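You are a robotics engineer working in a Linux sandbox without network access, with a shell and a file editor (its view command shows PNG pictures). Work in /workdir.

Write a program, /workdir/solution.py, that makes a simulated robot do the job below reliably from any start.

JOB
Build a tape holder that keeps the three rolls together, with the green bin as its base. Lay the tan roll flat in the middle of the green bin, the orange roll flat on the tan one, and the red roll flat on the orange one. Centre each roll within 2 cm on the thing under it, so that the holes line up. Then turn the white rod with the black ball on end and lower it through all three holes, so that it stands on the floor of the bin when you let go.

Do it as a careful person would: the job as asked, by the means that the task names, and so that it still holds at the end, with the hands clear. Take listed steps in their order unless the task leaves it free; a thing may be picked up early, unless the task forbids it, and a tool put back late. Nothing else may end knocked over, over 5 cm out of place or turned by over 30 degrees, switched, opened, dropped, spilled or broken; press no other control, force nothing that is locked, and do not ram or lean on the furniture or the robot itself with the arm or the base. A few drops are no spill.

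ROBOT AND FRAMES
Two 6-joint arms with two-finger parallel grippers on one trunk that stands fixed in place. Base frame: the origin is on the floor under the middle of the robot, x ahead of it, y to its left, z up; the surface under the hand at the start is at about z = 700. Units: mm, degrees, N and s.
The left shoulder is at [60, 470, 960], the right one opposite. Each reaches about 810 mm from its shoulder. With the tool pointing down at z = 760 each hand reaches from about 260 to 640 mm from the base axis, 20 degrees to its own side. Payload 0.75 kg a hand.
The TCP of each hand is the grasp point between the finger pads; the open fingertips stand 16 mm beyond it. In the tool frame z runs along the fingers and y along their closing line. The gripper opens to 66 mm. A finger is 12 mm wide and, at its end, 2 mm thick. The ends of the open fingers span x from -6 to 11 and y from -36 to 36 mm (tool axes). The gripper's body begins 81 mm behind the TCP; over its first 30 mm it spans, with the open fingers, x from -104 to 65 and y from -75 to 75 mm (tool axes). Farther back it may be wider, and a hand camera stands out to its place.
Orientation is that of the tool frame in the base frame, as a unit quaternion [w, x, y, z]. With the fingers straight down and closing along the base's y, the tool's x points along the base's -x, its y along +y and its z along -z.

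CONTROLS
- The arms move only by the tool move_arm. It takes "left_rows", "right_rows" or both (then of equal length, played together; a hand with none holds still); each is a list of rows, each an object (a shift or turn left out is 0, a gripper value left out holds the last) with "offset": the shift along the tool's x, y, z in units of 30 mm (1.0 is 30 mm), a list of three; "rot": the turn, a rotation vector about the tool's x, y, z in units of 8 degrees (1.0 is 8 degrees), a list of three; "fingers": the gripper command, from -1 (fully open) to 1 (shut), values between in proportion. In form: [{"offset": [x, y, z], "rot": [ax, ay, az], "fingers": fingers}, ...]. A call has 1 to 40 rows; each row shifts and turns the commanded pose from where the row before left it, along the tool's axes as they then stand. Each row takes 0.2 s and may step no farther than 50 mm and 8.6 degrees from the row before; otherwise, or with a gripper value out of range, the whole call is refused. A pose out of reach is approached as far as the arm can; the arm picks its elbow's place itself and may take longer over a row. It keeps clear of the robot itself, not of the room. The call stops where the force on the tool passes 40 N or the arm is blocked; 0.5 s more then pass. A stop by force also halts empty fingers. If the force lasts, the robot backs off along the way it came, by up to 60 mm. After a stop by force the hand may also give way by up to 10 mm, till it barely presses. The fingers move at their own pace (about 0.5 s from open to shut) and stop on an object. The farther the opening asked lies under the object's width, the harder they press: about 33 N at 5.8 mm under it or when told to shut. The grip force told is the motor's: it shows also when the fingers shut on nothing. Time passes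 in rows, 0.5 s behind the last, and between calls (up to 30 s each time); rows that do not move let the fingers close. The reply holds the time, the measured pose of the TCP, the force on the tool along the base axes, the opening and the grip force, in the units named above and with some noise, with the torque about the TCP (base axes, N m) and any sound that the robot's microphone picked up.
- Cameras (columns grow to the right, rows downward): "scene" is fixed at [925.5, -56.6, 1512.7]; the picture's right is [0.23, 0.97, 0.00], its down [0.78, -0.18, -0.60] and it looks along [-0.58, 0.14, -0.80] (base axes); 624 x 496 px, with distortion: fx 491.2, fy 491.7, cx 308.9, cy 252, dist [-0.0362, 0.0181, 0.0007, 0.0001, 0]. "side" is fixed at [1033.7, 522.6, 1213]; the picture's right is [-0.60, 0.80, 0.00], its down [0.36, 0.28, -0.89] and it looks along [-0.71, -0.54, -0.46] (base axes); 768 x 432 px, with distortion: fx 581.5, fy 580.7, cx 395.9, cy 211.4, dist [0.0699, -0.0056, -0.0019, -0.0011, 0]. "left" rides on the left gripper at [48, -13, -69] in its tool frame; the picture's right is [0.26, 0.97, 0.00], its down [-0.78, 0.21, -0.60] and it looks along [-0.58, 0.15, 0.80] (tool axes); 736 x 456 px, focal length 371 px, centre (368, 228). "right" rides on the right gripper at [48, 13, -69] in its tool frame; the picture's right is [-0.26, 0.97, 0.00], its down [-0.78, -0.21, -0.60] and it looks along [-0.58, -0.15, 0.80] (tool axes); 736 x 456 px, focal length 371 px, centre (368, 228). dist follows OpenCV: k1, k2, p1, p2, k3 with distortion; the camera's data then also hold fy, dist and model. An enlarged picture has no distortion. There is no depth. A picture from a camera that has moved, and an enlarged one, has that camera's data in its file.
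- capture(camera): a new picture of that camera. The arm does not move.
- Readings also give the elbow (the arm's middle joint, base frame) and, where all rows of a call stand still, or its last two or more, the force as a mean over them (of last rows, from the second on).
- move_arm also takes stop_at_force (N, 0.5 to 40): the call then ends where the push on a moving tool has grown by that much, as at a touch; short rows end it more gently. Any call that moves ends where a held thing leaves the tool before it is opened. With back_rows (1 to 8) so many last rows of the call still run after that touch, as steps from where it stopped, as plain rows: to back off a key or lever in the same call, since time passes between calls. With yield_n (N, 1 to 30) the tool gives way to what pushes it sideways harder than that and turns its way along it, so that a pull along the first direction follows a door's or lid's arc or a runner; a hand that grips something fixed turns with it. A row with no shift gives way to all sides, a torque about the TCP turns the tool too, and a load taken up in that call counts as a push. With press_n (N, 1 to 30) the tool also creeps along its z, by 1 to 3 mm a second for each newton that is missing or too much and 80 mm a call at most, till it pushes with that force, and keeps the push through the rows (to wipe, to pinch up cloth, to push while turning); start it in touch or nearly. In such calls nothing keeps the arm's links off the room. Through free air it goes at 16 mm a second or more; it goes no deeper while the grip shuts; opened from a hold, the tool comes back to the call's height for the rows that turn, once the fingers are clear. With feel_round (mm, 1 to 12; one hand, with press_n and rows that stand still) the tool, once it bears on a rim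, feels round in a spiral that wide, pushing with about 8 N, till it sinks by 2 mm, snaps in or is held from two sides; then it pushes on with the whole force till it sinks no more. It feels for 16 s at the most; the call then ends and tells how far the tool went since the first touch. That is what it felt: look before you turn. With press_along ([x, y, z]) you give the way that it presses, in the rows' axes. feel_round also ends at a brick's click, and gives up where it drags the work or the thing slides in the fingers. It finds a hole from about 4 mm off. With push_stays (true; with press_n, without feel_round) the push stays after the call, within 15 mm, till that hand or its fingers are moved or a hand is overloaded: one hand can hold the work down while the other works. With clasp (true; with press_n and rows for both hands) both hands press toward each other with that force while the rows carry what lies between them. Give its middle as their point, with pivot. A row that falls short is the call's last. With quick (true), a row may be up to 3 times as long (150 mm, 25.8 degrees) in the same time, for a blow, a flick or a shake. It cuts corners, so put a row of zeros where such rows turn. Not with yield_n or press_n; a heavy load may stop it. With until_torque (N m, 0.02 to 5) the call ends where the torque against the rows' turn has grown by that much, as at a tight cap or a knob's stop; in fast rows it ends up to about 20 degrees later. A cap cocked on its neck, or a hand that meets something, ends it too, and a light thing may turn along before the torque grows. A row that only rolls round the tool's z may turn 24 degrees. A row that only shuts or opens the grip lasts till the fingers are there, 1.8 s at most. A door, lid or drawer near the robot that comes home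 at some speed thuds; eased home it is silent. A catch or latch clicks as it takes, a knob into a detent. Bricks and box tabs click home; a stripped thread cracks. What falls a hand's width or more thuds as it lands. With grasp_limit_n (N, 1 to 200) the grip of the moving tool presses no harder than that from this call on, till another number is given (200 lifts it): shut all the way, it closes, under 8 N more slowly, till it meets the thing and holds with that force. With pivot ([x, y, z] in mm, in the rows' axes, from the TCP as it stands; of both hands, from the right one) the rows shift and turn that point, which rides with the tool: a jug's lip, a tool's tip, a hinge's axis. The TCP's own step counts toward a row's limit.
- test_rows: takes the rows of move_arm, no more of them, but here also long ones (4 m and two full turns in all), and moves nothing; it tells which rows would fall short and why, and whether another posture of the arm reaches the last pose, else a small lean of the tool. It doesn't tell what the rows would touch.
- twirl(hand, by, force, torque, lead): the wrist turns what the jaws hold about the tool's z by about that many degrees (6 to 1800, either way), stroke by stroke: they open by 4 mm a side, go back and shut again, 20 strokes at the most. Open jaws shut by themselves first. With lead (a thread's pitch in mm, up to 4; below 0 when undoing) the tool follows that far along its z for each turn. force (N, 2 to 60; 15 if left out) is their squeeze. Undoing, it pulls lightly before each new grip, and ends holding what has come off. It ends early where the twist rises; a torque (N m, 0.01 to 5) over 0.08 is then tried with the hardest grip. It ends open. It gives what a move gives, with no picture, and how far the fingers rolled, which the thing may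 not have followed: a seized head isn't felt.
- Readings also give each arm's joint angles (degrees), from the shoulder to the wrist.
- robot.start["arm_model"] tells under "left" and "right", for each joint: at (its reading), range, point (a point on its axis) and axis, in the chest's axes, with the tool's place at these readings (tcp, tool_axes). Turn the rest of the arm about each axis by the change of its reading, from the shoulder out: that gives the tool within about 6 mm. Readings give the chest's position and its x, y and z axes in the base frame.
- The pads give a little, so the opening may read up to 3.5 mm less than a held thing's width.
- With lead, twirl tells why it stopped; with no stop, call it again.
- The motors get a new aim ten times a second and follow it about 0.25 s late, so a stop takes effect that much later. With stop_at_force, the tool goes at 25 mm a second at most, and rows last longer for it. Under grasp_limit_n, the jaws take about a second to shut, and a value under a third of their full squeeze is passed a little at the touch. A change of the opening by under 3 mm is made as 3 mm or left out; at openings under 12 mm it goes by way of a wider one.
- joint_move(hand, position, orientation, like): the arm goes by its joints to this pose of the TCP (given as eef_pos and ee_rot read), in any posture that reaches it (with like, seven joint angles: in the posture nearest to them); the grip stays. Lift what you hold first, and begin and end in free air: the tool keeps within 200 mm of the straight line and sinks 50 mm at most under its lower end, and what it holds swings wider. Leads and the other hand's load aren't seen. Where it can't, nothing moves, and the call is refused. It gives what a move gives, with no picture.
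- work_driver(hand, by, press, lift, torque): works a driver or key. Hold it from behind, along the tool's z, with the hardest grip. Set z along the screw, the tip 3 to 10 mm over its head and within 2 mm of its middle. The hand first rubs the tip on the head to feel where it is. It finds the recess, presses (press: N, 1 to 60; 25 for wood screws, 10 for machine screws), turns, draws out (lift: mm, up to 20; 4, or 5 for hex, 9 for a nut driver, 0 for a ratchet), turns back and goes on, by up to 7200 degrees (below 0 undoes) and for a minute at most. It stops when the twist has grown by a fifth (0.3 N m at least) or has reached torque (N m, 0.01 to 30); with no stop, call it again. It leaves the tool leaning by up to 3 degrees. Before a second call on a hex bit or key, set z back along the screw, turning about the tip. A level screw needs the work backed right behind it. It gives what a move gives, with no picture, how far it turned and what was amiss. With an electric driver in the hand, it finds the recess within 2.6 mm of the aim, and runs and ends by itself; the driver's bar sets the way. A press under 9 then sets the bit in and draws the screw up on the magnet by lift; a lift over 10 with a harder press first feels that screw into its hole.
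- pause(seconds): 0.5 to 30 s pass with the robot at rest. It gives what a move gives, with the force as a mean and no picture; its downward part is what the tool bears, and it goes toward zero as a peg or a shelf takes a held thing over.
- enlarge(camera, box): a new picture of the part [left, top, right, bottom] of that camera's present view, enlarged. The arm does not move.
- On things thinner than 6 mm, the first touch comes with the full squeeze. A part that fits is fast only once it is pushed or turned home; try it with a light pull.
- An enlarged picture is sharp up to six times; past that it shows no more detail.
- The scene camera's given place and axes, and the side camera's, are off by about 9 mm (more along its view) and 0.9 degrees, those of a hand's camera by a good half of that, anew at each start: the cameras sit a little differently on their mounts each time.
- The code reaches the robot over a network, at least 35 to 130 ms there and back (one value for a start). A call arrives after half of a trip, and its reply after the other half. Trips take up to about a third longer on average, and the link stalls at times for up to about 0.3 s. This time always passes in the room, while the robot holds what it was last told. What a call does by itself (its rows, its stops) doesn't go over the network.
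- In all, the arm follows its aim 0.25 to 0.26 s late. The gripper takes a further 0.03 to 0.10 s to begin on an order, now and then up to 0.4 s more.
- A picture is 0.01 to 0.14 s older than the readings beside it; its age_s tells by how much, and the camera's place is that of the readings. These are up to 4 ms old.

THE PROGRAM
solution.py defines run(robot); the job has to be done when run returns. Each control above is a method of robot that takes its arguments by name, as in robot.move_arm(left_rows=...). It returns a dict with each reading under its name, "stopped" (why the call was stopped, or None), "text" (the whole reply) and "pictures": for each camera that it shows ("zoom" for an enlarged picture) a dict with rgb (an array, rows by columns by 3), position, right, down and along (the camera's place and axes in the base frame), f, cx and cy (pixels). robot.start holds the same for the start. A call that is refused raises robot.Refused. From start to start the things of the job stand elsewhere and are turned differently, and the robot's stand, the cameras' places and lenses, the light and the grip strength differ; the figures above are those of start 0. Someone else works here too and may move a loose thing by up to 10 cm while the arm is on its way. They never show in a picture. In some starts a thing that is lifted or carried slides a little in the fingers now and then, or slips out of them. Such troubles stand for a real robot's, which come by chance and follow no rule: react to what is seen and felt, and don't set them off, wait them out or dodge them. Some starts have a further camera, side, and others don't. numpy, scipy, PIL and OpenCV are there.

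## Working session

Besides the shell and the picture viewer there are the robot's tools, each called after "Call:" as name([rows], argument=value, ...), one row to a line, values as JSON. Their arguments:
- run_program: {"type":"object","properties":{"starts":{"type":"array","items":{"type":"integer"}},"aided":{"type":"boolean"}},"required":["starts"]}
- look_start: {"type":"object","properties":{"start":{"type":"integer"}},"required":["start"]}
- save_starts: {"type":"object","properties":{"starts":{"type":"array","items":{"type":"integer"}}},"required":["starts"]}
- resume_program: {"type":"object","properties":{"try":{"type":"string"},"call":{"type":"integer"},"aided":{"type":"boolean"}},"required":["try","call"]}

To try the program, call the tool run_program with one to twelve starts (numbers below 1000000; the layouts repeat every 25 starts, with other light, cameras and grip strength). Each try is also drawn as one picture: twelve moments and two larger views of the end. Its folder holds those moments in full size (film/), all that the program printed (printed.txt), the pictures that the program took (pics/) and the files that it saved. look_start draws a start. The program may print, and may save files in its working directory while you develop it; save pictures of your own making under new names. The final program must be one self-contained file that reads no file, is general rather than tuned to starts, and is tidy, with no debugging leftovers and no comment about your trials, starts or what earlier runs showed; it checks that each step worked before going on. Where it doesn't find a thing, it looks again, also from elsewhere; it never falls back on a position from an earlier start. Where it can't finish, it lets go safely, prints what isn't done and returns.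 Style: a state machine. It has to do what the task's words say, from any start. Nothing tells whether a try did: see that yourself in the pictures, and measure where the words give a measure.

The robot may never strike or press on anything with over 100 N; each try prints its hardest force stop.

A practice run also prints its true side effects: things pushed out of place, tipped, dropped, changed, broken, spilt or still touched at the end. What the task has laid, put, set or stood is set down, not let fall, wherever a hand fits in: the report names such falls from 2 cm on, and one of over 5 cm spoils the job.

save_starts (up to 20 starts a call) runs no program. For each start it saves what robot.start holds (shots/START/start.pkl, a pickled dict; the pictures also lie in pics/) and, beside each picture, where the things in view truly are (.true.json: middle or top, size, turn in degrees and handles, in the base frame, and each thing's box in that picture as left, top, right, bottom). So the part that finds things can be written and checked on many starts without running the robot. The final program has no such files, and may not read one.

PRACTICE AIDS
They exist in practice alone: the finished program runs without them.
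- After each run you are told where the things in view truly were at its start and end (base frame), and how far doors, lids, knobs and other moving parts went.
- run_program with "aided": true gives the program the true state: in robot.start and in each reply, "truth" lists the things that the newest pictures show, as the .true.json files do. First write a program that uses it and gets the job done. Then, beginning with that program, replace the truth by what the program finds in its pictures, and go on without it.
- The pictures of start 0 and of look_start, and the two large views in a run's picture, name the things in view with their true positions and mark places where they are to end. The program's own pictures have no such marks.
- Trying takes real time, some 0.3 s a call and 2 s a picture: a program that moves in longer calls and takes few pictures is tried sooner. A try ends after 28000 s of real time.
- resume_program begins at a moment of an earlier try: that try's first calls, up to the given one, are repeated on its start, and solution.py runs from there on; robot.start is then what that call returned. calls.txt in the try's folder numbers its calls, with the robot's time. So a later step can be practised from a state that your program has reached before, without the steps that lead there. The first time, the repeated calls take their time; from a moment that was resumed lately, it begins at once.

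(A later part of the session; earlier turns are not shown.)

```bash
cd /workdir && cat src/j_job.py; cat dev/diag.py; cat dev/build.sh
```

```text
# ---------------------------------------------------------------- the job

class State(enum.Enum):
    SURVEY = "park the arms and find the things"
    SEARCH = "look for a missing thing from elsewhere"
    PLAN = "choose the next move"
    APPROACH = "bring the open hand over the thing"
    GRASP = "take hold of it"
    LIFT = "lift it; the rod comes to hang by its ball"
    UPEND = "lean the hand while the rod hangs, then grip hard"
    CARRY = "bring it over its goal"
    ALIGN = "line it up with its goal"
    LOWER = "set it down"
    RELEASE = "let go and look at it"
    RECOVER = "see what is still in the hand after a trouble"
    SET_ASIDE = "make for the table instead, to take the thing anew"
    SINK = "lower the thing onto whatever is under it"
    WITHDRAW = "open the hand and draw it back"
    GIVE_UP = "let go safely and tell what isn't done"
    DONE = "stop"


class Job:
    MOST_TROUBLES, MOST_STEPS = 24, 320
    # A roll has ten flats. How much thicker its wall is in the fingers, by the angle from a flat.
    FLAT_WIDTH, OFF_FLAT, THICKER = 15.7, (0, 2, 4, 8, 13, 18), (0, 0.15, 0.55, 1.8, 2.8, 3.1)

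    def __init__(self, robot):
        self.world, self.troubles = World(robot), (Trouble, robot.Refused)
        self.arms = [Arm(robot, hand) for hand in HANDS]
        self.parking = {arm: parking_pose(self.world, arm) for arm in self.arms}
        self.move, self.holding, self.failed, self.dead_ends = None, False, [], 0

    def run(self):
        state, count = State.SURVEY, 0
        for step in itertools.count():
            if count > self.MOST_TROUBLES or step > self.MOST_STEPS or self.dead_ends > 2:
                state = State.GIVE_UP
            try:
                state = getattr(self, state.name.lower())()
            except self.troubles as trouble:
                print(f"Trouble in {state.name}: {trouble}")
                state, count = State.RECOVER, count + 1
            if state is State.DONE:
                return

    def park(self, arm):
        if arm.miss(self.parking[arm]) > 40:
            arm.opening = arm.OPEN
            arm.go(*route(self.world, arm, self.parking[arm]))

    def survey(self):
        self.move = None
        for arm in self.arms:
            self.park(arm)
        self.world.survey()
        if self.world.wanted is None:
            print("The tape holder is built.")
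            return State.DONE
        return State.PLAN

    def search(self):
        thing = self.world.wanted
        for arm in self.arms:
            for lookout in lookouts(arm):
                arm.go(*route(self.world, arm, lookout))
                if self.world.look_for(thing, arm):
                    return State.PLAN
            self.park(arm)
        self.dead_ends += 1
        raise Trouble(f"the {thing.name} isn't found")

    def plan(self):
        thing = self.world.wanted
        if thing is None:
            return State.SURVEY
        if not thing.found:
            return State.SEARCH
        self.move = Planner(self.world, self.arms, self.failed).choose(thing)
        if self.move is None:
            self.dead_ends += 1
            raise Trouble(f"no hand can get at the {thing.name}")
        return State.APPROACH

    def approach(self):
        world, move, arm, thing = self.world, self.move, self.move.arm, self.move.thing
        for other in self.arms:
            if other is not arm:
                self.park(other)
        planned, arm.opening = move.pick, move.opening
        arm.go(*route(world, arm, backed(move.pick, 90 if arm.sighted else 110)))
        world.refresh()
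        if apart(move.pick[:3, 3], planned[:3, 3]) > 12:
            return State.PLAN
        world.take_bearings(arm, thing)
        if (apart(move.pick[:3, 3], planned[:3, 3]) > 30
                or min(move.rate_pick(), move.choose_drop(move.pick)) == -np.inf):
            return State.PLAN
        arm.go(backed(move.pick, 45), step=15)
        world.take_bearings(arm, thing)
        return State.GRASP

    def grasp(self):
        move, arm = self.move, self.move.arm
        if np.hypot(*to_local(move.pick, arm.tool[:3, 3])[:2]) > 4:
            arm.settle(backed(move.pick, 45), 3)
        arm.go(move.pick, step=10)
        self.world.take_bearings(arm, move.thing)
        if not arm.settle(move.pick, 2.0) and arm.miss(move.pick) > 5:
            raise Trouble(f"the fingers don't get round the {move.thing.name}")
        self.close()
        if move.grip is WALL and move.thing.tilt < 7:
            self.find_flat()
        return State.LIFT

    def close(self):
        self.move.arm.grip(0, self.move.grip.force)
        self.check_grip()

    def check_grip(self):
        if not self.move.holds:
            raise Trouble(f"the fingers don't hold the {self.move.thing.name}")

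    def find_flat(self):
        """Shifts the grip round the ring to where the wall is thinnest in the fingers."""
        move, arm = self.move, self.move.arm
        first, angle, widths = move.grasp, 0.0, {}
        thinnest = self.FLAT_WIDTH + 0.001 * angle_between(move.pick[:3, 2], -UP) ** 2
        for left in range(5, -1, -1):
            widths[angle] = arm.width - thinnest
            flats = angle + np.arange(-18, 18, 0.5)
            errors = np.array([width - np.interp(abs(wrap(at - flats, 36)), self.OFF_FLAT, self.THICKER)
                               for at, width in widths.items()])
            flat = flats[np.argmin(np.sum(errors ** 2, axis=0) + 1e-4 * abs(flats))]
            if left == 1:
                flat = min(widths, key=widths.get)
            if abs(flat - angle) < 3 or widths[angle] < (0.3 if move.into_bin else 0.8) or not left:
                return
            angle, move.grasp = flat, pose(axes=about_z(flat)) @ first
            arm.grip(arm.width + 16)
            arm.go(move.pick, step=8)
            arm.settle(move.pick, 2.5)
            self.close()

    def lift(self):
        move, way = self.move, self.move.way_up()
        move.thing.found = move.thing.laid = False
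        move.thing.handled = self.holding = True
        move.held = inverse(move.grasp)
        move.arm.go(*way, step=12)
        if move.hanging:
            self.let_hang()
            return State.UPEND
        self.check_load()
        return State.CARRY

    def check_load(self):
        self.check_grip()
        self.move.held = self.world.measure(self.move.arm, self.move.thing, self.move.held)[0]

    def let_hang(self):
        self.check_grip()
        self.move.held = inverse(self.move.arm.tool) @ self.move.hung(self.move.arm.tool, MOST_LAG / 2)

    def upend(self):
        move, arm = self.move, self.move.arm
        move.hanging, hang = True, move.best_hang()[1]
        upright, lean = move.turning_place(hang), hang + MOST_LAG / 2 * np.sign(hang - move.hang)
        arm.grip(0, move.grip.force)
        arm.go(*route(self.world, arm, upright @ pose(axes=about_y(lean)), move.load), step=20)
        for left in range(3, -1, -1):
            self.let_hang()
            self.check_load()
            if abs(hang - move.hang) < 6 or not left:
                break
            lean = np.clip(lean + hang - move.hang, hang - MOST_LAG, hang + MOST_LAG + 4)
            arm.go(pose(arm.tool[:3, 3], upright[:3, :3] @ about_y(lean)), step=12)
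        arm.grip(0)
        move.hanging = False
        return State.CARRY

    def carry(self):
        world, move, arm = self.world, self.move, self.move.arm
        if move.choose_drop(arm.tool) == -np.inf:
            raise Trouble(f"the {move.thing.name} can't be put down as it is held")
        hover = move.way_down()[0]
        arm.go(*route(world, arm, hover, move.load))
        self.check_grip()
        world.refresh([move.thing])
        if move.spot is None and world.wanted is not move.thing:
            print(f"The {world.wanted.name} is out of place.")
            return State.SET_ASIDE
        return State.ALIGN if apart(move.way_down()[0][:3, 3], hover[:3, 3]) < 15 else State.CARRY

    def observe(self):
        move = self.move
        self.check_grip()
        move.held = self.world.relate(move.arm, move.thing, move.held)

    def align(self):
        move, arm = self.move, self.move.arm
        for _ in range(5):
            self.observe()
            if move.rate_drop() == -np.inf:
                return State.CARRY
            hover = move.way_down()[0]
            error = difference(hover, arm.tool)
            if np.hypot(*error[:2]) < 6 and -14 < error[2] < 4 and np.linalg.norm(error[3:]) < 2.5:
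                return State.LOWER
            arm.go(raised(hover, max(-error[2], 0) / 2), hover, step=10)
        raise Trouble(f"the {move.thing.name} can't be lined up")

    def lower(self):
        move, thing = self.move, self.move.thing
        way = move.way_down()
        self.descend(way[1:-1])
        aim = way[-2] @ move.held
        if thing.position[2] < aim[2, 3] + 8 and angle_between(thing.axis, aim[:3, :3] @ thing.AXIS) < 6:
            for _ in range(2):
                self.descend(move.way_down()[-1:])
                if move.is_down:
                    return State.RELEASE
        raise Trouble(f"the {thing.name} doesn't go down")

    def descend(self, way):
        arm = self.move.arm
        arm.go(*way, step=6)
        if arm.tool[2, 3] > way[-1][2, 3] + 2.5:
            arm.go(way[-1])
        self.observe()

    def release(self):
        move, arm = self.move, self.move.arm
        self.holding = False
        move.thing.found = move.thing.laid = True
        arm.grip(arm.width + (11 if move.into_bin else 18))
        arm.go(backed(arm.tool, 55), step=10)
        self.world.inspect(arm, move.thing)
        return State.SURVEY

    def recover(self):
        move = self.move
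        if move is None:
            return State.SURVEY
        move.setbacks += 1
        if not self.holding:
            self.failed.append(move.pick)
            return State.WITHDRAW if move.setbacks < 4 else State.SURVEY
        if move.setbacks > 6:
            return State.SINK
        move.arm.grip(0)
        if not move.holds:
            self.holding = False
            move.thing.laid = (move.arm.tool @ move.held)[2, 3] < move.goal[2] + 18
            return State.WITHDRAW
        if move.grip is BALL and move.setbacks < 3:
            return State.UPEND
        move.hanging = False
        self.check_load()
        return State.CARRY if move.setbacks < 3 else State.SET_ASIDE

    def set_aside(self):
        self.move.thing.pose = self.move.arm.tool @ self.move.held
        return State.CARRY if Planner(self.world, self.arms, self.failed).divert(self.move) else State.SINK

    def sink(self):
        move, tool = self.move, self.move.arm.tool
        self.holding, move.thing.laid, move.setbacks = False, True, 0
        while self.world.room(move.load(tool)) > 0 and move.load(tool)[:, 2].min() > TABLE_Z:
            tool = raised(tool, -2)
        move.arm.go(tool, step=8)
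        return State.WITHDRAW

    def withdraw(self):
        arm = self.move.arm
        arm.grip(arm.opening or self.move.grip.most + 8)
        arm.go(backed(arm.tool, 50), step=10)
        return State.SURVEY

    def give_up(self):
        steps = [self.sink] * self.holding + [self.withdraw] * (self.move is not None)
        for step in steps + [functools.partial(self.park, arm) for arm in self.arms]:
            with contextlib.suppress(*self.troubles):
                step()
        rest = self.world.order[len(self.world.holder):]
        print("Not in place:", ", ".join(thing.name for thing in rest) or "nothing")
        return State.DONE


def run(robot):
    Job(robot).run()


# ================= development hook (not part of the program)
import pickle, time, traceback
np.set_printoptions(precision=1,suppress=True,linewidth=200)
_NAMES={'tape roll':'tan roll','marking tape roll':'orange roll','warning tape roll':'red roll','parts bin':'green bin','downrod':'rod'}
NOSIDE=False
class _Rec:
    def __init__(s,robot):
        s._r=robot;s.log=[];s.truth={};s.Refused=robot.Refused;s.start=robot.start;s.note(robot.start);s.n=0
        if NOSIDE: s.start=dict(s.start,pictures={k:v for k,v in s.start['pictures'].items() if k!='side'})
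        s.log.append(('start',None,s.strip(s.start)))
    def strip(s,r):
        r=dict(r)
        if r.get('pictures'): r['pictures']={k:{a:b for a,b in p.items() if a!='rgb'} for k,p in r['pictures'].items()}
        return r
    def note(s,r):
        for t in r.get('truth') or []:
            if t['name'] in _NAMES: s.truth[_NAMES[t['name']]]=t
    def __getattr__(s,name):
        f=getattr(s._r,name)
        def call(**kw):
            try: r=f(**kw)
            except s.Refused as e:
                s.log.append((name,kw,('refused',str(e))));raise
            s.n+=1;s.note(r);s.log.append((name,kw,s.strip(r)));s.last=r
            if r.get('stopped'): print('   stopped:',r['text'][:60].replace('\n',' '),r['stopped'])
            if 'sound' in r.get('text',''): print('   SOUND',[l for l in r['text'].split('\n') if 'sound' in l])
            return r
        return call
def _report(job,rec,name,res):
    W=job.world;m=job.move;out=f'[{rec.n:3d}] {name:8s}->{res:8s}'
    def mid(t): return t.position+(30*UP if t is W.bin else 0)
    T=rec.truth;g=np.zeros(3)
    if 'green bin' in T and W.bin.found: g=np.array(T['green bin']['centre'])-mid(W.bin)
    if name=='survey':
        out+=f' gauge{g[:2]}'
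        for t in W.order:
            out+=f' {t.name.split()[0]}'+(f'{(mid(t)+g-T[t.name]["centre"]) if t.name in T else mid(t)}' if t.found else ' MISSING')
        out+=f' holder {len(W.holder)}'
    elif m is not None:
        a=m.arm;t=m.thing
        if name=='plan':
            c=a.coordinates(m.pick)
            out+=f' {t.name} {a.hand} {"spot "+str(m.spot[:2,3]) if m.spot is not None else ""} pick{c[[0,3,4,5]].round()} opening {m.opening}'
        else:
            out+=f' w{a.width} tool{a.tool[:3,3]+g}'
            if name in('approach',): out+=f' off{a.offsets} rem{a.remainder[:3]}'
            if t.name in T:
                tt=T[t.name];out+=f' true{tt["centre"]} tilt{tt["tilt"]} est-true{t.position+g-tt["centre"]} tilt{t.tilt:.1f}'
                if isinstance(t,Roll) and name=='grasp': out+=f' phase{wrap(bearing(a.tool[:3,1])-tt["yaw"]-18,36):.1f}'
                if name in('align','lower','release') and 'green bin' in T: out+=f' inbin{(np.array(tt["centre"])-T["green bin"]["centre"])@about_z(T["green bin"]["yaw"])} ph{wrap(tt["yaw"]-T["green bin"]["yaw"],36)}'
            if name in('upend','carry'): out+=f' at{a.coordinates(a.tool)[[0,3,4,5]].round()}'
            if job.holding and t is W.rod: out+=f' hang{m.hang:.0f} ball{to_world(m.held,[82,0,0])}'
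            elif job.holding: out+=f' held{m.held[:3,3]} ax{m.held[:3,:3]@t.AXIS*57.3}'
    print(out)
_run=run
def run(robot):
    rec=_Rec(robot);t0=time.process_time()
    for st in State:
        name=st.name.lower()
        if hasattr(Job,name) and not hasattr(getattr(Job,name),'wrapped'):
            def wrap_(f,name):
                def g(self):
                    res='TROUBLE'
                    try:
                        r=f(self);res=r.name;return r
                    finally:
                        try: _report(self,self.world.robot,name,res)
                        except Exception as e: print('report failed',repr(e))
                g.wrapped=True;return g
            setattr(Job,name,wrap_(getattr(Job,name),name))
    if not hasattr(Job.close,'wrapped'):
        _close=Job.close
        def close(self):
            try: _close(self)
            finally:
                m=self.move;T=self.world.robot.truth.get(m.thing.name)
                if isinstance(m.thing,Roll) and T: print(f'      probe w{m.arm.width} phase{wrap(bearing(m.arm.tool[:3,1])-T["yaw"]-18,36):.1f}')
        close.wrapped=True;Job.close=close
    if getattr(robot,'replay',None) is True: return _run(rec)
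    import io
    buf=io.StringIO()
    try:
        with contextlib.redirect_stdout(buf): _run(rec)
    except Exception: buf.write('CRASH '+traceback.format_exc()[-700:])
    finally:
        open('diag.txt','w').write(buf.getvalue())
        print('\n'.join(l[:150] for l in buf.getvalue().split('CRASH')[0].split('\n') if l and l[0] not in '[ ' or 'SOUND' in l)[-900:],*buf.getvalue().split('CRASH')[1:])
        print('cpu %.0f s'%(time.process_time()-t0),'side' in rec.start['pictures'])
        pickle.dump(rec.log,open('log.pkl','wb'))
#!/bin/bash
cd /workdir; cat src/*.py > solution.py
if [ "$1" != "final" ]; then cat dev/diag.py >> solution.py; fi
if [ "$1" = "noside" ]; then sed -i 's/^NOSIDE=False/NOSIDE=True/' solution.py; fi
python3 -m py_compile solution.py && wc -l solution.py
```

```bash
cd /workdir && ls runs | tail -20; cat dev/ctx.sh dev/brief.sh dev/replay.py dev/r2.py dev/sub.py; cat runs/015_start10/diag.txt | cut -c1-260 | tail -42
```

```text
010_start0
011_start1
013_start0
013_start4
013_start5
013_start8
014_start0
014_start4
014_start5
014_start8
015_start10
015_start11
015_start12
015_start13
015_start14
015_start2
015_start3
015_start6
015_start7
015_start9
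#!/bin/bash
# ctx.sh RUN fromcall tocall
awk -v a=$2 -v b=$3 '{ if (match($0,/^\[ *[0-9]+\]/)) {n=substr($0,2,RLENGTH-2)+0}; if (n>=a && n<=b) print }' /workdir/runs/$1/diag.txt | grep -v '^Trouble.*was stopped' | sed -E 's/ rem\[[^]]*\]//; s/\.0([],])/\1/g; s/ +/ /g; s/\[ /[/g; s/ \]/]/g; s/, / /g; s/stopped: time.*stopped in/stopped in/; s/\(the readings.*//; s/; the commanded.*//; s/\.([] ])/\1/g; s/ opening [0-9]+//; s/green\[0 0 0\] //' | cut -c1-${W:-190}
#!/bin/bash
# brief view: plans, troubles, surveys' holder count, sounds
for r in "$@"; do echo "== $r"; grep -E '^\[ *[0-9]+\] plan|^Trouble|^The|^Not|CRASH|SOUND|stopped' /workdir/runs/$r/diag.txt | sed -E 's/ +/ /g; s/\[ /[/g; s/\.([] ])/\1/g; s/plan ->APPROACH//; s/stopped: time.*stopped in/stopped in/; s/ opening [0-9]+//' | cut -c1-130 | uniq -c | sed 's/^ *1 //' ; done
"""usage: from replay import *; job=replay('runs/011_start1', upto=call number)"""
import sys;sys.path.insert(0,'/workdir/dev')
from common import *
import common
from PIL import Image
class Stop(BaseException): pass
class Player:
    replay=True
    class Refused(Exception): pass
    def __init__(s,d,upto=10**9):
        s.d=d;s.log=pickle.load(open(d+'/log.pkl','rb'));s.n=0;s.upto=upto
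        fs=sorted(glob.glob(d+'/pics/*.png'),key=lambda f:int(os.path.basename(f).split('_')[0]))
        s.files={(0,os.path.basename(f)[4:-4]):f for f in fs if os.path.basename(f).startswith('000_')}
        rest=[f for f in fs if not os.path.basename(f).startswith('000_')]
        calls=[(n,next(iter(l[2]['pictures']))) for n,l in enumerate(s.log) if l[0] in('capture','enlarge') and isinstance(l[2],dict)]
        assert len(calls)==len(rest),(len(calls),len(rest))
        s.files.update(zip(calls,rest));s.start=s.reply(0)
    def reply(s,n):
        r=dict(s.log[n][2])
        if r.get('pictures'):
            ps={}
            for k,p in r['pictures'].items():
                f=s.files.get((n,k))
                ps[k]=dict(p,rgb=np.array(Image.open(f).convert('RGB'))) if f else p
            r['pictures']=ps
        return r
    def __getattr__(s,name):
        def call(**kw):
            if s.n>=s.upto or s.n+1>=len(s.log): raise Stop('end')
            if s.log[s.n+1][0]!=name: raise Stop(f'diverged at {s.n+1}: {name} vs {s.log[s.n+1][0]}')
            s.n+=1
            if isinstance(s.log[s.n][2],tuple): raise s.Refused(s.log[s.n][2][1])
            return s.reply(s.n)
        return call
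def replay(d,upto=10**9,src=None):
    """runs the solution that made the run (src file) or the current sources; gives namespace and job"""
    ns={}
    code=open(src).read() if src else ''.join(open(f).read() for f in sorted(glob.glob('/workdir/src/*.py')))+open('/workdir/dev/diag.py').read()
    exec(compile(code,'sol','exec'),ns)
    keep={}
    init=ns['Job'].__init__
    def new(self,robot): keep['job']=self;init(self,robot)
    ns['Job'].__init__=new
    try: ns['run'](Player(d,upto))
    except Stop as e: print('replay:',e)
    return ns,keep['job']
from replay import *
import io,contextlib
with contextlib.redirect_stdout(io.StringIO()):
    ns,job=replay('runs/013_start8',41,'runs/013_start8/solution.py')
m=job.move;a=m.arm;t=m.thing
P=Player('runs/013_start8')
for n in (22,24,41):
    pic=P.reply(n)['pictures']['left'];v=ns['View'](pic,ns['Body'](a.tool),a.gains,a.mount)
    t.pose=a.tool@m.held
    f=ns['Fit']([(v,t)],{t:[6]*6},(10,6,3,1.5))
    out=ns['circle'](36);pts=ns['to_world'](t.pose,np.r_[t.OUTER*out-UP*t.rest/2,50*out])
    hsv=cv2.cvtColor(v.rgb,cv2.COLOR_RGB2HSV)
    print(n,f.good(t),f.share(t),{c:round(float(v.amount(c,pts)),2) for c in('tan','orange','red')},hsv[100,400],hsv[200,410],a.gains)
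def sub(p,*pairs):
    p='/workdir/'+p;s=open(p).read()
    for a,b in pairs:
        assert s.count(a)==1,(p,a,s.count(a))
        s=s.replace(a,b)
    open(p,'w').write(s)
[105] approach->GRASP    w43.7 tool[ 589.2 -434.3  776.4] off[-0.8 -0.9  0.9  1.4 -2.2  0.8] rem[0.2 0.  0. ] true[543.0, -430.0, 724.0] tilt0 est-true[1.4 1.3 0. ] tilt0.0
      probe w17.5 phase7.8
      probe w15.6 phase-0.1
[111] grasp   ->LIFT     w15.6 tool[ 586.8 -439.6  732. ] true[541.0, -434.0, 724.0] tilt0 est-true[3.4 5.3 0. ] tilt0.0 phase-0.1
[113] lift    ->CARRY    w15.6 tool[ 584.8 -441.   758.7] true[539.0, -436.0, 752.0] tilt1 est-true[ 0.8  2.3 -0.5] tilt0.9 held[ -1.5 -45.4   8. ] ax[ -0.2  -0.  -57.3]
[116] carry   ->ALIGN    w15.6 tool[ 503.2 -185.7  875.4] true[457.0, -200.0, 862.0] tilt1 est-true[  82.7 -233.8 -110.5] tilt0.9 at[525. 107.  -1.  -1.] held[ -1.5 -45.4   8. ] ax[ -0.2  -0.  -57.3]
[119] align   ->LOWER    w15.6 tool[ 499.7 -186.   877.7] true[457.0, -200.0, 862.0] tilt1 est-true[-0.6  1.   1.1] tilt1.5 inbin[ -2.9   1.2 132. ] ph-8.0 held[ -1.  -45.5  13.9] ax[ -1.4  -0.5 -57.3]
[127] lower   ->RELEASE  w15.6 tool[ 502.7 -183.   842.2] true[460.0, -197.0, 828.0] tilt0 est-true[-1.   0.4  0.7] tilt0.3 inbin[ 1.3  1.5 98. ] ph-8.0 held[ -1.  -45.6  14. ] ax[ -1.4  -0.4 -57.3]
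[132] release ->SURVEY   w33.8 tool[ 504.2 -182.4  898.2] true[460.0, -197.0, 828.0] tilt0 est-true[-0.3 -0.2  0.3] tilt0.0 inbin[ 1.3  1.5 98. ] ph-8.0
[137] survey  ->PLAN     gauge[-2.4  7.2] green[0. 0. 0.] tan[ 1.2 -1.   0.3] orange[1.2 1.6 0.3] red[ 0.5 -0.2  0.3] rod[-1.6 -0.2  0. ] holder 4
[137] plan    ->APPROACH rod left spot [436.  72.] pick[540. -33.   0.   0.] opening 38
[143] approach->GRASP    w38.0 tool[456.5 113.1 767.7] off[-0.1  0.  -0.9 -2.3  0.8 -0.6] rem[ 0.4 -0.3  0. ] true[453.0, 111.0, 721.0] tilt0 est-true[-1.5 -0.1  0. ] tilt0.0
[148] grasp   ->LIFT     w22.8 tool[454.9 109.3 724.3] true[453.0, 110.0, 722.0] tilt0 est-true[-1.5  0.9 -1. ] tilt0.0
[150] lift    ->CARRY    w22.8 tool[453.5 111.7 754.2] true[451.0, 113.0, 751.0] tilt1 est-true[-0.9 -0.3  0.7] tilt0.7 hang-90 ball[-78.5   0.9   3. ]
[153] carry   ->ALIGN    w23.2 tool[433.3  76.  765.1] true[439.0, 80.0, 762.0] tilt6 est-true[ 11.1  33.  -10.3] tilt0.7 at[550.  57.  -0.  -1.] hang-90 ball[-78.5   0.9   3. ]
[156] align   ->LOWER    w23.2 tool[435.3  76.  767.8] true[439.0, 80.0, 762.0] tilt6 est-true[-2.4 -0.8  2.6] tilt0.8 inbin[163.3 227.2  32. ] ph0.0 hang-93 ball[-78.4   0.3   7.1]
[165] lower   ->RELEASE  w23.2 tool[434.6  76.  725.7] true[438.0, 80.0, 722.0] tilt5 est-true[-2.2 -1.3  0.8] tilt1.2 inbin[162.5 227.9  -8. ] ph-1.0 hang-95 ball[-78.6   0.1   9.6]
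[170] release ->SURVEY   w41.0 tool[433.   81.1 772.7] true[440.0, 79.0, 721.0] tilt0 est-true[-2.4 -0.4  2.2] tilt1.6 inbin[163.4 225.8  -9. ] ph-1.0
[175] survey  ->PLAN     gauge[-2.4  6.3] green[0. 0. 0.] tan[ 0.1 -1.   0.3] orange[0.8 0.4 0.3] red[ 0.1 -1.4  0.3] rod[-1.3 -0.2 -0. ] holder 4
[175] plan    ->APPROACH rod right  pick[589. -24.   8. -10.] opening 56
[181] approach->GRASP    w55.9 tool[408.8  -4.9 767.3] off[-0.3 -3.   4.5  1.2 -2.9  2. ] rem[-0.3 -0.4 -0. ] true[440.0, 79.0, 721.0] tilt0 est-true[-1.  -0.1  0. ] tilt0.0
[184] grasp   ->LIFT     w38.0 tool[421.4   2.8 725.6] true[442.0, 79.0, 721.0] tilt0 est-true[-3.  -0.1  0. ] tilt0.0
[185] lift    ->UPEND    w37.6 tool[416.6   0.3 906.5] true[427.0, -1.0, 824.0] tilt88 est-true[  12.    79.9 -103. ] tilt0.0 hang2 ball[ 3. -0.  4.]
[191] upend   ->CARRY    w36.9 tool[388.4 -37.5 922.2] true[398.0, -13.0, 845.0] tilt102 est-true[-8.8 -6.6 -6.5] tilt77.9 at[540. 150.  -0.  17.] hang5 ball[-0.7 -1.9  3.5]
[194] carry   ->ALIGN    w35.7 tool[ 462.3 -197.6 1072.8] true[459.0, -194.0, 998.0] tilt87 est-true[ -69.8  174.8 -159.5] tilt77.9 at[484. 138.  -0.   5.] hang5 ball[-0.7 -1.9  3.5]
[198] align   ->TROUBLE  w35.0 tool[ 459.7 -195.9 1058.1] true[447.0, -207.0, 986.0] tilt78 est-true[19.4 28.4  4.6] tilt76.0 inbin[-15.1   2.2 256. ] ph14.0 hang-8 ball[-0.7 -1.8  2.3]
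Trouble in ALIGN: the fingers don't hold the rod
[199] recover ->WITHDRAW w35.0 tool[ 459.6 -195.9 1058.1] true[447.0, -207.0, 986.0] tilt78 est-true[19.4 28.4  4.6] tilt76.0
[201] withdraw->SURVEY   w52.1 tool[ 459.4 -188.1 1109.4] true[692.0, -41.0, 721.0] tilt180 est-true[-225.6 -137.6  269.6] tilt76.0
[206] survey  ->PLAN     gauge[-3.4  6.7] green[0. 0. 0.] tan[-0.8 -0.5  0.3] orange[-0.7  0.9  0.3] red[-1.4 -0.5  0.3] rod[-1.6 -0.7 -0. ] holder 4
[206] plan    ->TROUBLE 
Trouble in PLAN: no hand can get at the rod
[206] recover ->SURVEY  
[210] survey  ->PLAN     gauge[-3.9  6.7] green[0. 0. 0.] tan[-1.4 -0.5  0.3] orange[-1.   0.6  0.3] red[-1.3 -0.4  0.3] rod[-1.5 -0.4 -0. ] holder 4
[210] plan    ->TROUBLE 
Trouble in PLAN: no hand can get at the rod
[210] recover ->SURVEY  
[214] survey  ->PLAN     gauge[-4.1  6.8] green[0. 0. 0.] tan[-1.3 -0.5  0.3] orange[-0.9  0.5  0.3] red[-1.1 -0.4  0.3] rod[-1.3 -0.2 -0. ] holder 4
[214] plan    ->TROUBLE 
Trouble in PLAN: no hand can get at the rod
Not in place: rod
[214] give_up ->DONE    
```

```bash
cd /workdir && for r in runs/014_* runs/015_*; do echo "== $r"; grep -E 'hang' $r/diag.txt | grep -v 'hang-[89][0-9]' | sed -E 's/ +/ /g; s/\[ /[/g' | awk '{printf "%s %s", $2, $4; for(i=5;i<=NF;i++) if ($i ~ /^hang/) {printf " %s %s %s %s | ", $i,$(i+1),$(i+2),$(i+3)}} END {print ""}' | cut -c1-420; done
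```

```text
== runs/014_start0
lift w38.9 hang11 ball[3. 0. 2.] | upend w38.1 hang15 ball[-2.4 0.1 1.9] | carry w37.8 hang15 ball[-2.4 0.1 1.9] | align w37.8 hang15 ball[-2.4 -0. 0.9] | lower w37.8 hang14 ball[-2.5 -0.1 1.1] | 
== runs/014_start4
lift w39.9 hang11 ball[3. -0. 4.] | upend w38.8 hang43 ball[1.1 1.8 5. | carry w38.8 hang43 ball[1.1 1.8 5. | align w38.8 hang43 ball[1.1 1.9 5.1] | lower w38.8 hang43 ball[0.9 2.2 5.4] | 
== runs/014_start5
lift w37.9 hang21 ball[3. 0. 2.] | upend w37.5 hang28 ball[0.4 0.9 -0.1] | carry w37.5 hang28 ball[0.4 0.9 -0.1] | align w37.5 hang28 ball[0.4 0.9 -0. | lower w37.0 hang27 ball[-1.4 1.2 -0.8] | 
== runs/014_start8
lift w23.9 hang101 ball[83.6 0.6 20.3] | carry w23.9 hang101 ball[83.6 0.6 20.3] | align w23.9 hang101 ball[83.5 0.6 20.5] | lower w23.9 hang102 ball[83.2 0.6 22. | lift w38.8 hang21 ball[3. 0. 4.] | upend w38.4 hang22 ball[-3.8 0.3 1.9] | carry w38.4 hang22 ball[-3.8 0.3 1.9] | align w38.4 hang21 ball[-3.8 -0.2 2. | lower w38.4 hang22 ball[-3.8 -0.2 2.1] | 
== runs/015_start10
lift w37.6 hang2 ball[3. -0. 4.] | upend w36.9 hang5 ball[-0.7 -1.9 3.5] | carry w35.7 hang5 ball[-0.7 -1.9 3.5] | align w35.0 hang-8 ball[-0.7 -1.8 2.3] | 
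== runs/015_start11
lift w37.6 hang11 ball[3. -0. 4.] | upend w37.2 hang6 ball[-3.7 0.5 1.6] | carry w37.2 hang6 ball[-3.7 0.5 1.6] | align w37.2 hang7 ball[-3.6 0.4 1.6] | lower w37.2 hang5 ball[-3.7 0.4 1.8] | 
== runs/015_start12
lift w40.2 hang11 ball[3. 0. 4.] | upend w39.0 hang39 ball[0.5 2. 7.3] | carry w37.8 hang39 ball[0.5 2. 7.3] | align w37.8 hang38 ball[-0.3 1.8 5.4] | lower w37.8 hang38 ball[-0.5 2. 5.7] | 
== runs/015_start13
lift w37.7 hang11 ball[3. 0. 2.] | upend w37.6 hang10 ball[0.2 0.7 -1.6] | carry w37.6 hang10 ball[0.2 0.7 -1.6] | align w37.6 hang11 ball[-0.2 0.8 -1.4] | lower w37.6 hang12 ball[-0.7 1.1 -1.2] | 
== runs/015_start14
lift w23.3 hang79 ball[82.9 -2.1 -10.6] | carry w23.3 hang79 ball[82.9 -2.1 -10.6] | align w23.3 hang80 ball[83. -2.2 -9.9] | lower w23.3 hang84 ball[84. -1.8 -3. | recover w23.3 hang85 ball[84.1 -1.7 -2.6] | carry w23.3 hang85 ball[84.1 -1.7 -2.6] | align w23.3 hang86 ball[84.2 -1.3 -0.6] | carry w23.3 hang86 ball[84.2 -1.3 -0.6] | recover w23.3 hang86 ball[84.2 -1.2 -0.5] | carry w23.3 hang86 ball[84.2 -1.2 -0.5] |
== runs/015_start2
lift w38.8 hang12 ball[3. -0. 2.] | upend w38.0 hang31 ball[-1.1 0.8 1.8] | carry w38.0 hang31 ball[-1.1 0.8 1.8] | align w38.0 hang30 ball[-1.1 0.4 2. | lower w38.0 hang30 ball[-1.3 0.7 2.4] | 
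== runs/015_start3
lift w37.8 hang12 ball[3. -0. 2.] | upend w37.5 hang0 ball[3.4 1.2 0.8] | carry w37.5 hang0 ball[3.4 1.2 0.8] | align w37.5 hang1 ball[3.3 1.3 0.9] | lower w37.2 hang1 ball[2.5 1.9 0.7] | 
== runs/015_start6
lift w37.9 hang21 ball[3. -0. 2.] | upend w37.5 hang14 ball[1.1 1.7 1.7] | carry w37.5 hang14 ball[1.1 1.7 1.7] | align w37.5 hang14 ball[1.2 1.7 1.7] | lower w37.5 hang15 ball[0.9 1.7 1.9] | 
== runs/015_start7
lift w39.0 hang-14 ball[3. 0. 4.] | upend w38.4 hang43 ball[1.3 0.6 0.8] | carry w38.4 hang43 ball[1.3 0.6 0.8] | align w38.4 hang43 ball[1.3 0.6 0.8] | lower w38.1 hang44 ball[1.3 0.8 1.1] | 
== runs/015_start9
lift w37.2 hang21 ball[3. -0. 4.] | upend w37.0 hang7 ball[-7.1 0. -0. | carry w36.8 hang7 ball[-7.1 0. -0. | align w36.8 hang7 ball[-7.8 -0. -0.2] | lower w36.8 hang7 ball[-7.8 0. -0.4] | 
```

```bash
cd /workdir && ls runs/015_start10/pics | tail -40 | tr '\n' ' '; cat dev/mont.py; cat dev/common.py
```

```text
205_right.json 205_right.png 207_right.json 207_right.png 216_right.json 216_right.png 219_scene.json 219_scene.png 220_side.json 220_side.png 221_right.json 221_right.png 222_zoom.json 222_zoom.png 223_zoom.json 223_zoom.png 230_zoom.json 230_zoom.png 231_zoom.json 231_zoom.png 232_scene.json 232_scene.png 233_side.json 233_side.png 234_zoom.json 234_zoom.png 235_zoom.json 235_zoom.png 236_scene.json 236_scene.png 237_side.json 237_side.png 238_zoom.json 238_zoom.png 239_zoom.json 239_zoom.png 240_scene.json 240_scene.png 241_side.json 241_side.png import sys,cv2,numpy as np
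def mont(ims,cols,out,labels=None,scale=1.0):
    ims=[cv2.resize(i,None,fx=scale,fy=scale,interpolation=cv2.INTER_AREA) if scale!=1 else i.copy() for i in ims]
    h=max(i.shape[0] for i in ims);w=max(i.shape[1] for i in ims)
    rows=(len(ims)+cols-1)//cols
    M=np.zeros((rows*h,cols*w,3),np.uint8)
    for k,i in enumerate(ims):
        if labels: cv2.putText(i,str(labels[k]),(5,18),0,0.6,(0,255,255),2)
        M[k//cols*h:k//cols*h+i.shape[0],k%cols*w:k%cols*w+i.shape[1]]=i
    cv2.imwrite(out,M)
if __name__=='__main__':
    out,cols,scale=sys.argv[1],int(sys.argv[2]),float(sys.argv[3])
    fs=sys.argv[4:]
    mont([cv2.imread(f) for f in fs],cols,out,[f.split('/')[-1][:-4] for f in fs],scale)
import pickle,json,glob,sys,os,time
sys.path.insert(0,'/workdir/dev')
for _f in sorted(glob.glob('/workdir/src/*.py')):
    if os.environ.get('UPTO') and os.path.basename(_f)[0]>os.environ['UPTO']: break
    exec(compile(open(_f).read(),_f,'exec'))
from mont import mont
np.set_printoptions(precision=2,suppress=True,linewidth=200)
NAMES={'tape roll':'tan','marking tape roll':'orange','warning tape roll':'red','parts bin':'bin','downrod':'rod'}
def true_things(T):
    out={}
    for t in T:
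        n=NAMES.get(t['name'])
        if n is None: continue
        c=np.array(t['centre'],float);R=turn([0,0,t['yaw']])
        if n=='bin': o=Bin();o.pose=pose(c-30*UP,R)
        elif n=='rod': o=Rod();o.pose=pose(c,R)
        else: o=Roll(n,50 if n=='orange' else 48);o.pose=pose(c,R)
        o.found=True;o.t=t;out[n]=o
    return out
def draw(view,matches,scale=1):
    im=np.clip(view.rgb[:,:,::-1]*255,0,255).astype(np.uint8).copy()
    im=cv2.resize(im,None,fx=scale,fy=scale)
    for m in matches:
        if m.view is not view: continue
        loc=m.thing.edges(to_local(m.thing.pose,view.camera[:3,3])).arrays()[0]
        for p in view.project(to_world(m.thing.pose,loc)):
            if abs(p).max()<5000: cv2.circle(im,tuple(((p+.5)*scale-.5).round().astype(int)),1,(255,0,255),-1)
        e=m.errors()
        for p,q,s in zip(m.target,e,m.scale):
            cv2.circle(im,tuple(((p+.5)*scale-.5).round().astype(int)),2,(0,255,255) if abs(q)<0.6+1/s else (0,0,255),1)
    return im
def qpose(r,h):
    q=r[h+'_ee_rot'];return pose(r[h+'_eef_pos'],Rotation.from_quat([q[1],q[2],q[3],q[0]]).as_matrix())
```

```bash
cd /workdir && P=runs/015_start10/pics; python3 dev/mont.py /tmp/m.png 3 0.75 $P/205_right.png $P/207_right.png $P/216_right.png $P/221_right.png $P/222_zoom.png $P/223_zoom.png
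```

```text
(no output)
```

View /tmp/m.png

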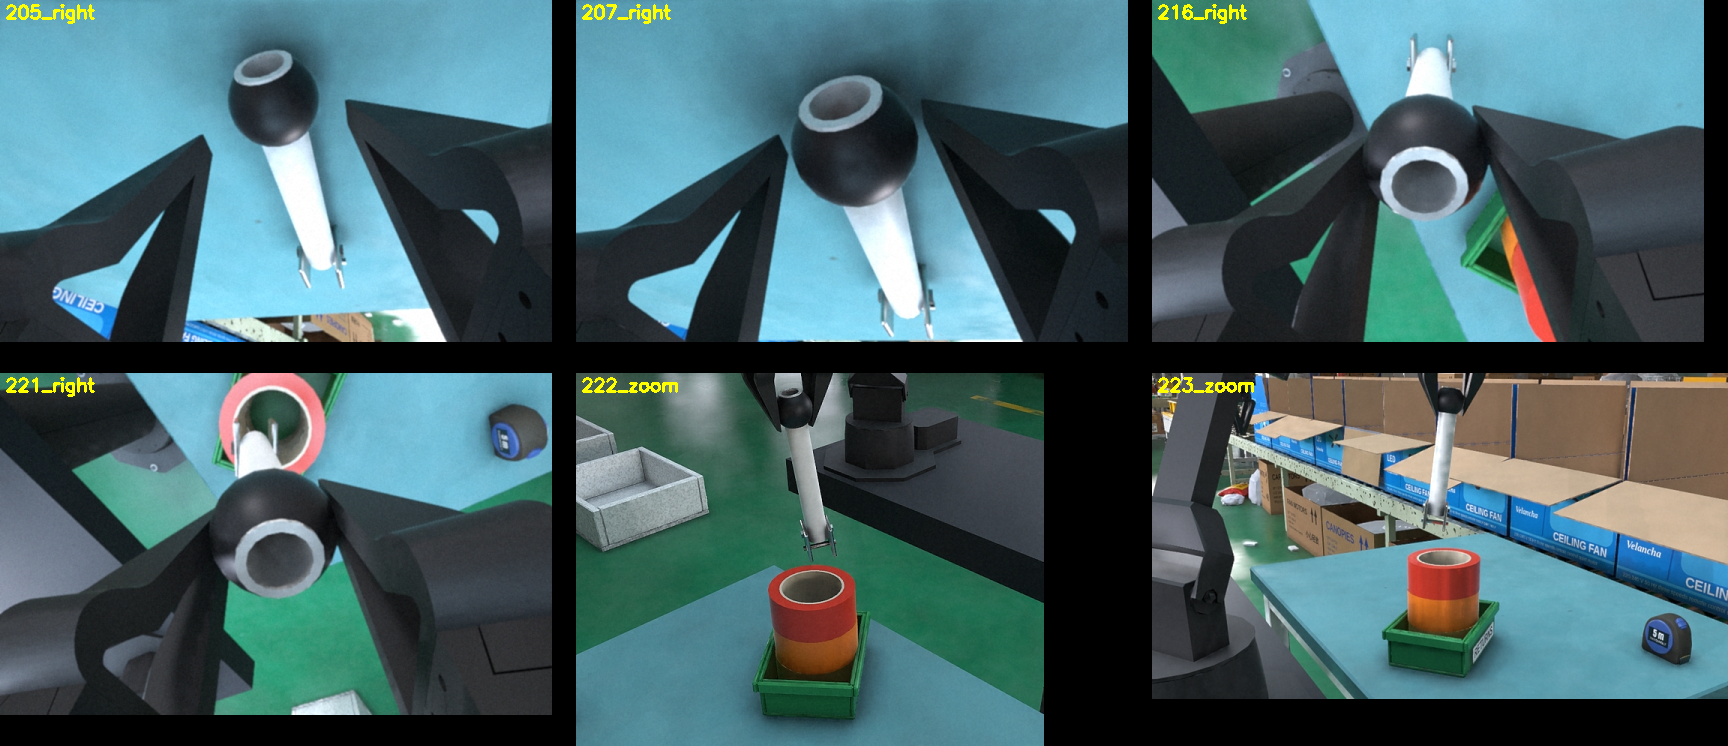

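```bash
cd /workdir && dev/brief.sh runs/015_start13 2>/dev/null; dev/brief.sh 015_start13 015_start9 015_start14 014_start5 2>/dev/null; cat dev/f1.py
```

```text
== runs/015_start13
== 015_start13
[5]  tan roll left pick[413 55 -0 -0]
[44]  orange roll right pick[429 -141 -0 10]
 stopped in row 4 (right hand): the held thing left the tool; the commanded pose is now the measured one
Trouble in LIFT: the right arm was stopped in row 4 (right hand): the held thing left the tool; the commanded pose is now the meas
[67]  orange roll right pick[411 105 0 10]
[70]  orange roll right pick[469 -65 -0 10]
[73]  orange roll right pick[481 108 -0 10]
      3 Trouble in CARRY: the orange roll can't be put down as it is held
Trouble in LOWER: the orange roll doesn't go down
[150]  orange roll right pick[511 126 -0 10]
[191]  red roll left pick[656 -22 0 -25]
 stopped in row 3 (left hand): the force on the tool passed its limit at 40 N (the readings are from after the stop); the commande
Trouble in LIFT: the left arm was stopped in row 3 (left hand): the force on the tool passed its limit at 40 N (the readings are f
 stopped in row 5 (left hand): the force on the tool passed its limit at 40 N (the readings are from after the stop); the commande
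Trouble in CARRY: the left arm was stopped in row 5 (left hand): the force on the tool passed its limit at 40 N (the readings are 
 stopped in row 3 (left hand): the force on the tool passed its limit at 40 N (the readings are from after the stop); the commande
Trouble in CARRY: the left arm was stopped in row 3 (left hand): the force on the tool passed its limit at 40 N (the readings are 
 stopped in row 3 (left hand): the force on the tool passed its limit at 40 N (the readings are from after the stop); the commande
Trouble in CARRY: the left arm was stopped in row 3 (left hand): the force on the tool passed its limit at 40 N (the readings are 
 stopped in row 6 (left hand): the force on the tool passed its limit at 40 N (the readings are from after the stop); the commande
Trouble in CARRY: the left arm was stopped in row 6 (left hand): the force on the tool passed its limit at 40 N (the readings are 
 stopped in row 7 (left hand): the force on the tool passed its limit at 40 N (the readings are from after the stop); the commande
Trouble in CARRY: the left arm was stopped in row 7 (left hand): the force on the tool passed its limit at 40 N (the readings are 
 stopped in row 5 (left hand): the force on the tool passed its limit at 47 N (the readings are from after the stop); the commande
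Trouble in CARRY: the left arm was stopped in row 5 (left hand): the force on the tool passed its limit at 47 N (the readings are 
[234]  red roll left pick[600 -40 0 -10]
[276]  rod left pick[542 -61 0 -0]
The tape holder is built.
== 015_start9
[4]  tan roll left pick[343 -86 -0 -0]
[46]  orange roll left pick[552 91 -0 0]
[91]  red roll right pick[608 142 0 20]
      3 Trouble in CARRY: the red roll can't be put down as it is held
 stopped in row 5 (right hand): the held thing left the tool; the commanded pose is now the measured one
Trouble in CARRY: the right arm was stopped in row 5 (right hand): the held thing left the tool; the commanded pose is now the mea
[117]  red roll right pick[593 -143 -0 20]
      3 Trouble in CARRY: the red roll can't be put down as it is held
 stopped in row 5 (right hand): the force on the tool passed its limit at 40 N (the readings are from after the stop); the command
Trouble in CARRY: the right arm was stopped in row 5 (right hand): the force on the tool passed its limit at 40 N (the readings ar
[177]  red roll left pick[556 17 -0 -0]
[215]  rod left pick[551 151 8 10]
The tape holder is built.
== 015_start14
[4]  tan roll left pick[416 62 0 0]
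Trouble in APPROACH: the left hand's camera doesn't show the tan roll where it was
[15]  tan roll left pick[505 -121 0 -0]
[68]  orange roll right pick[442 35 0 10]
[118]  red roll right pick[605 143 0 20]
[157]  rod left spot [604 240] pick[605 98 -24 -9]
Trouble in LOWER: the rod doesn't go down
      2 Trouble in CARRY: the rod can't be put down as it is held
[234]  rod left pick[556 -74 8 10]
The tape holder is built.
== 014_start5
[4]  tan roll left pick[350 -105 -0 0]
[49]  orange roll right spot [340 -48] pick[447 -57 -0 0]
 stopped in row 5 (right hand): the held thing left the tool; the commanded pose is now the measured one
Trouble in CARRY: the right arm was stopped in row 5 (right hand): the held thing left the tool; the commanded pose is now the mea
[72]  orange roll right spot [340 -48] pick[447 -54 0 -0]
Trouble in APPROACH: the right hand's camera doesn't show the orange roll where it was
[85]  orange roll right spot [364 -72] pick[455 -61 0 0]
[125]  orange roll left pick[582 -124 0 10]
[176]  red roll right spot [340 -72] pick[557 -25 0 -0]
[222]  red roll left pick[565 95 -0 0]
[264]  rod left pick[497 -136 0 10]
The tape holder is built.
from common import *
class R: pass
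rows=[]
for d in sorted(glob.glob('runs/01[45]_*')):
    log=pickle.load(open(d+'/log.pkl','rb'));st=log[0][2]
    ch={h:Chain(st,h) for h in HANDS};out=[]
    prev=st
    for n,(name,kw,r) in enumerate(log):
        if name=='move_arm' and isinstance(r,dict):
            h='left' if 'left_rows' in kw else 'right'
            T=qpose(r,h);q,sp=ch[h].solve(T);q0=ch[h].solve(qpose(prev,h))[0];F=np.array(r[h+'_force'])
            rad=heading(q[0]);out.append((sp,np.linalg.norm(F),F@rad,F[2],n,bool(r['stopped'] and 'force' in r['stopped'])))
            if out[-1][-1]: print('   stop',d[-7:],n,'spare %.0f'%sp,'F',F,'rad %.1f'%(F@rad),'dq',q-q0,'q',q.round(),len(kw[h+'_rows']))
        if isinstance(r,dict) and 'left_eef_pos' in r: prev=r
    o=np.array(out)
    print(d[-11:],' '.join('%d-%d:%s'%(a,b,'%.0f/%.0f'%(np.median(o[m,1]),o[m,1].max()) if (m:=(o[:,0]>=a)&(o[:,0]<b)).any() else '-') for a,b in((0,15),(15,25),(25,35),(35,45),(45,60),(60,100),(100,300))))
```

```bash
cd /workdir && dev/ctx.sh 015_start13 76 150 | head -40; dev/ctx.sh 014_start5 85 124 | head -20
```

```text
[79] approach->GRASP w44.0 tool[431.2 -165.7 784] off[1.4 -0.5 0.6 -2.5 -2.2 -1.7] true[468 -140 725] tilt0 est-true[-0.5 0.2 0] tilt0.0
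 probe w15.8 phase0.8
[82] grasp ->LIFT w15.8 tool[427.4 -160.3 737.8] true[467 -144 726] tilt1 est-true[0.5 4.2 -1] tilt0.0 phase0.8
[84] lift ->CARRY w15.8 tool[424.9 -162.4 766.2] true[465 -146 754] tilt1 est-true[-0.3 -0.3 -0.5] tilt0.7 held[-2.6 43.2 11.6] ax[9.1 -0.9 -56.6]
[87] carry ->ALIGN w16.2 tool[336.9 42.2 835.2] true[376 69 801] tilt1 est-true[88.4 -215.4 -47.5] tilt0.7 at[582 115 -6 4] held[-2.6 43.2 11.6] ax[9.1 -0.9 -56.6]
[90] align ->CARRY w16.2 tool[340.4 41.5 828.9] true[376 69 802] tilt1 est-true[6.5 1.4 14] tilt21.1 inbin[-3 -2 72] ph0.0 held[-3.1 48.9 19.2] ax[7.6 -13.3 -55.2]
[90] carry ->TROUBLE w16.2 tool[340.4 41.5 828.9] true[376 69 802] tilt1 est-true[6.5 1.4 14] tilt21.1 at[583 115 -8 5] held[-3.1 48.9 19.2] ax[7.6 -13.3 -55.2]
Trouble in CARRY: the orange roll can't be put down as it is held
[92] recover ->CARRY w16.2 tool[340.5 42.1 829] true[376 69 802] tilt1 est-true[5.8 3.4 13.6] tilt21.7 held[-1.6 49 20] ax[3.2 -14 -55.5]
[92] carry ->TROUBLE w16.2 tool[340.5 42.1 829] true[376 69 802] tilt1 est-true[5.8 3.4 13.6] tilt21.7 at[584 115 -8 5] held[-1.6 49 20] ax[3.2 -14 -55.5]
Trouble in CARRY: the orange roll can't be put down as it is held
[94] recover ->CARRY w16.2 tool[340.6 42.1 828.8] true[376 69 802] tilt1 est-true[6.8 2.5 13.7] tilt23.6 held[-2.8 49.3 19.5] ax[5.4 -15.9 -54.8]
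[94] carry ->TROUBLE w16.2 tool[340.6 42.1 828.8] true[376 69 802] tilt1 est-true[6.8 2.5 13.7] tilt23.6 at[584 115 -8 5] held[-2.8 49.3 19.5] ax[5.4 -15.9 -54.8]
Trouble in CARRY: the orange roll can't be put down as it is held
[96] recover ->SET_ASIDE w16.2 tool[340.6 42.2 828.7] true[376 69 801] tilt1 est-true[0.7 9.2 22.3] tilt20.8 held[6.8 49.2 12.7] ax[-5.9 -9.9 -56.1]
[96] set_aside->CARRY w16.2 tool[340.6 42.2 828.7] true[376 69 801] tilt1 est-true[0.7 9.2 22.3] tilt20.8 held[6.8 49.2 12.7] ax[-5.9 -9.9 -56.1]
[99] carry ->ALIGN w15.8 tool[415.9 -114.9 824.9] true[450 -112 788] tilt16 est-true[-74.4 190.5 35.3] tilt20.8 at[503 120 11 -6] held[6.8 49.2 12.7] ax[-5.9 -9.9 -56.1]
[114] align ->LOWER w15.8 tool[413.8 -102.7 794.5] true[455 -93 760] tilt1 est-true[-0.2 -0 -0.1] tilt1.1 inbin[159 77 30] ph17.0 held[-2.9 46.4 28.4] ax[2 -7.4 -56.8]
[119] lower ->TROUBLE w15.8 tool[416.1 -102.6 773.1] true[459 -94 738] tilt0 est-true[-0.4 0 -0.3] tilt0.2 inbin[160 81 8] ph17.0 held[-3.8 42.9 35.8] ax[1.4 0.7 -57.3]
Trouble in LOWER: the orange roll doesn't go down
[121] recover ->SET_ASIDE w15.8 tool[415.8 -102.9 772.6] true[459 -94 737] tilt0 est-true[-0.7 -0.2 0.1] tilt0.3 held[-3.8 42.9 35.8] ax[1.4 0.7 -57.3]
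[121] set_aside->CARRY w15.8 tool[415.8 -102.9 772.6] true[459 -94 737] tilt0 est-true[-0.7 -0.2 0.1] tilt0.3 held[-3.8 42.9 35.8] ax[1.4 0.7 -57.3]
[124] carry ->ALIGN w15.8 tool[414.8 -104.6 841] true[456 -96 796] tilt4 est-true[2.7 1.8 -58.9] tilt0.3 at[509 121 -0 1] held[-3.8 42.9 35.8] ax[1.4 0.7 -57.3]
[131] align ->LOWER w15.8 tool[416.8 -101.6 800.3] true[461 -94 760] tilt0 est-true[-0.2 0.1 -0.4] tilt0.4 inbin[160 83 30] ph16.0 held[-2.9 41.5 43.8] ax[-1.6 3.7 -57.2]
[139] lower ->RELEASE w15.8 tool[416.2 -101.2 765.7] true[460 -94 725] tilt0 est-true[0 0.1 -0.1] tilt0.1 inbin[160 82 -5] ph16.0 held[-3 41.5 43.6] ax[-1.3 3.6 -57.2]
[144] release ->SURVEY w33.8 tool[413.2 -101.4 819.2] true[460 -94 725] tilt0 est-true[0.1 0.4 0] tilt0.0 inbin[160 82 -5] ph16.0
[150] survey ->PLAN gauge[-0.9 1] tan[-0.7 0.3 0.3] orange[-0.2 0.5 0] red[-0.8 0.4 0] rod[-1.6 1.1 0] holder 2
[150] plan ->APPROACH orange roll right pick[511 126 -0 10]
[85] survey ->PLAN gauge[-1.8 -1.8] tan[-0.6 0.5 0.3] orange[0.4 0.3 -0] red[0 0.9 0] rod[-2.3 0.2 0] holder 2
[85] plan ->APPROACH orange roll right spot [364 -72] pick[455 -61 0 0]
[91] approach->GRASP w43.9 tool[455 -253.2 779.5] off[0.8 -0.6 1.2 -1 -2.6 -1.4] true[412 -256 725] tilt0 est-true[0.1 0.3 0] tilt0.0
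 probe w16.3 phase-2.6
[95] grasp ->LIFT w16.3 tool[455.1 -252.3 731.9] true[411 -252 726] tilt1 est-true[1 -3.8 -1] tilt0.0 phase-2.6
[97] lift ->CARRY w16.3 tool[455.8 -251.6 762.9] true[412 -251 758] tilt1 est-true[-0.4 0.3 -0.5] tilt1.4 held[-1.9 44.1 5.9] ax[0.2 -0.8 -57.3]
[100] carry ->ALIGN w16.2 tool[406.8 -64.7 811.4] true[365 -74 805] tilt0 est-true[46.3 -176.5 -47.5] tilt1.4 at[536 -55 1 0] held[-1.9 44.1 5.9] ax[0.2 -0.8 -57.3]
[107] align ->LOWER w16.2 tool[402.6 -65.1 761.4] true[360 -76 755] tilt0 est-true[0.1 0.5 0.1] tilt0.3 inbin[137.5 133.1 25] ph-9.0 held[-2.1 43.7 6.4] ax[0.2 0 -57.3]
[115] lower ->RELEASE w16.2 tool[404.5 -64.8 730.9] true[362 -75 725] tilt0 est-true[-0.2 0.1 -0.1] tilt0.3 inbin[135.4 132.5 -5] ph-11.0 held[-2 43.8 6.2] ax[0.4 -0 -57.3]
[120] release ->SURVEY w34.2 tool[406.7 -63.3 782.6] true[362 -75 725] tilt0 est-true[0.5 0.9 0] tilt0.0 inbin[135.4 132.5 -5] ph-11.0
```

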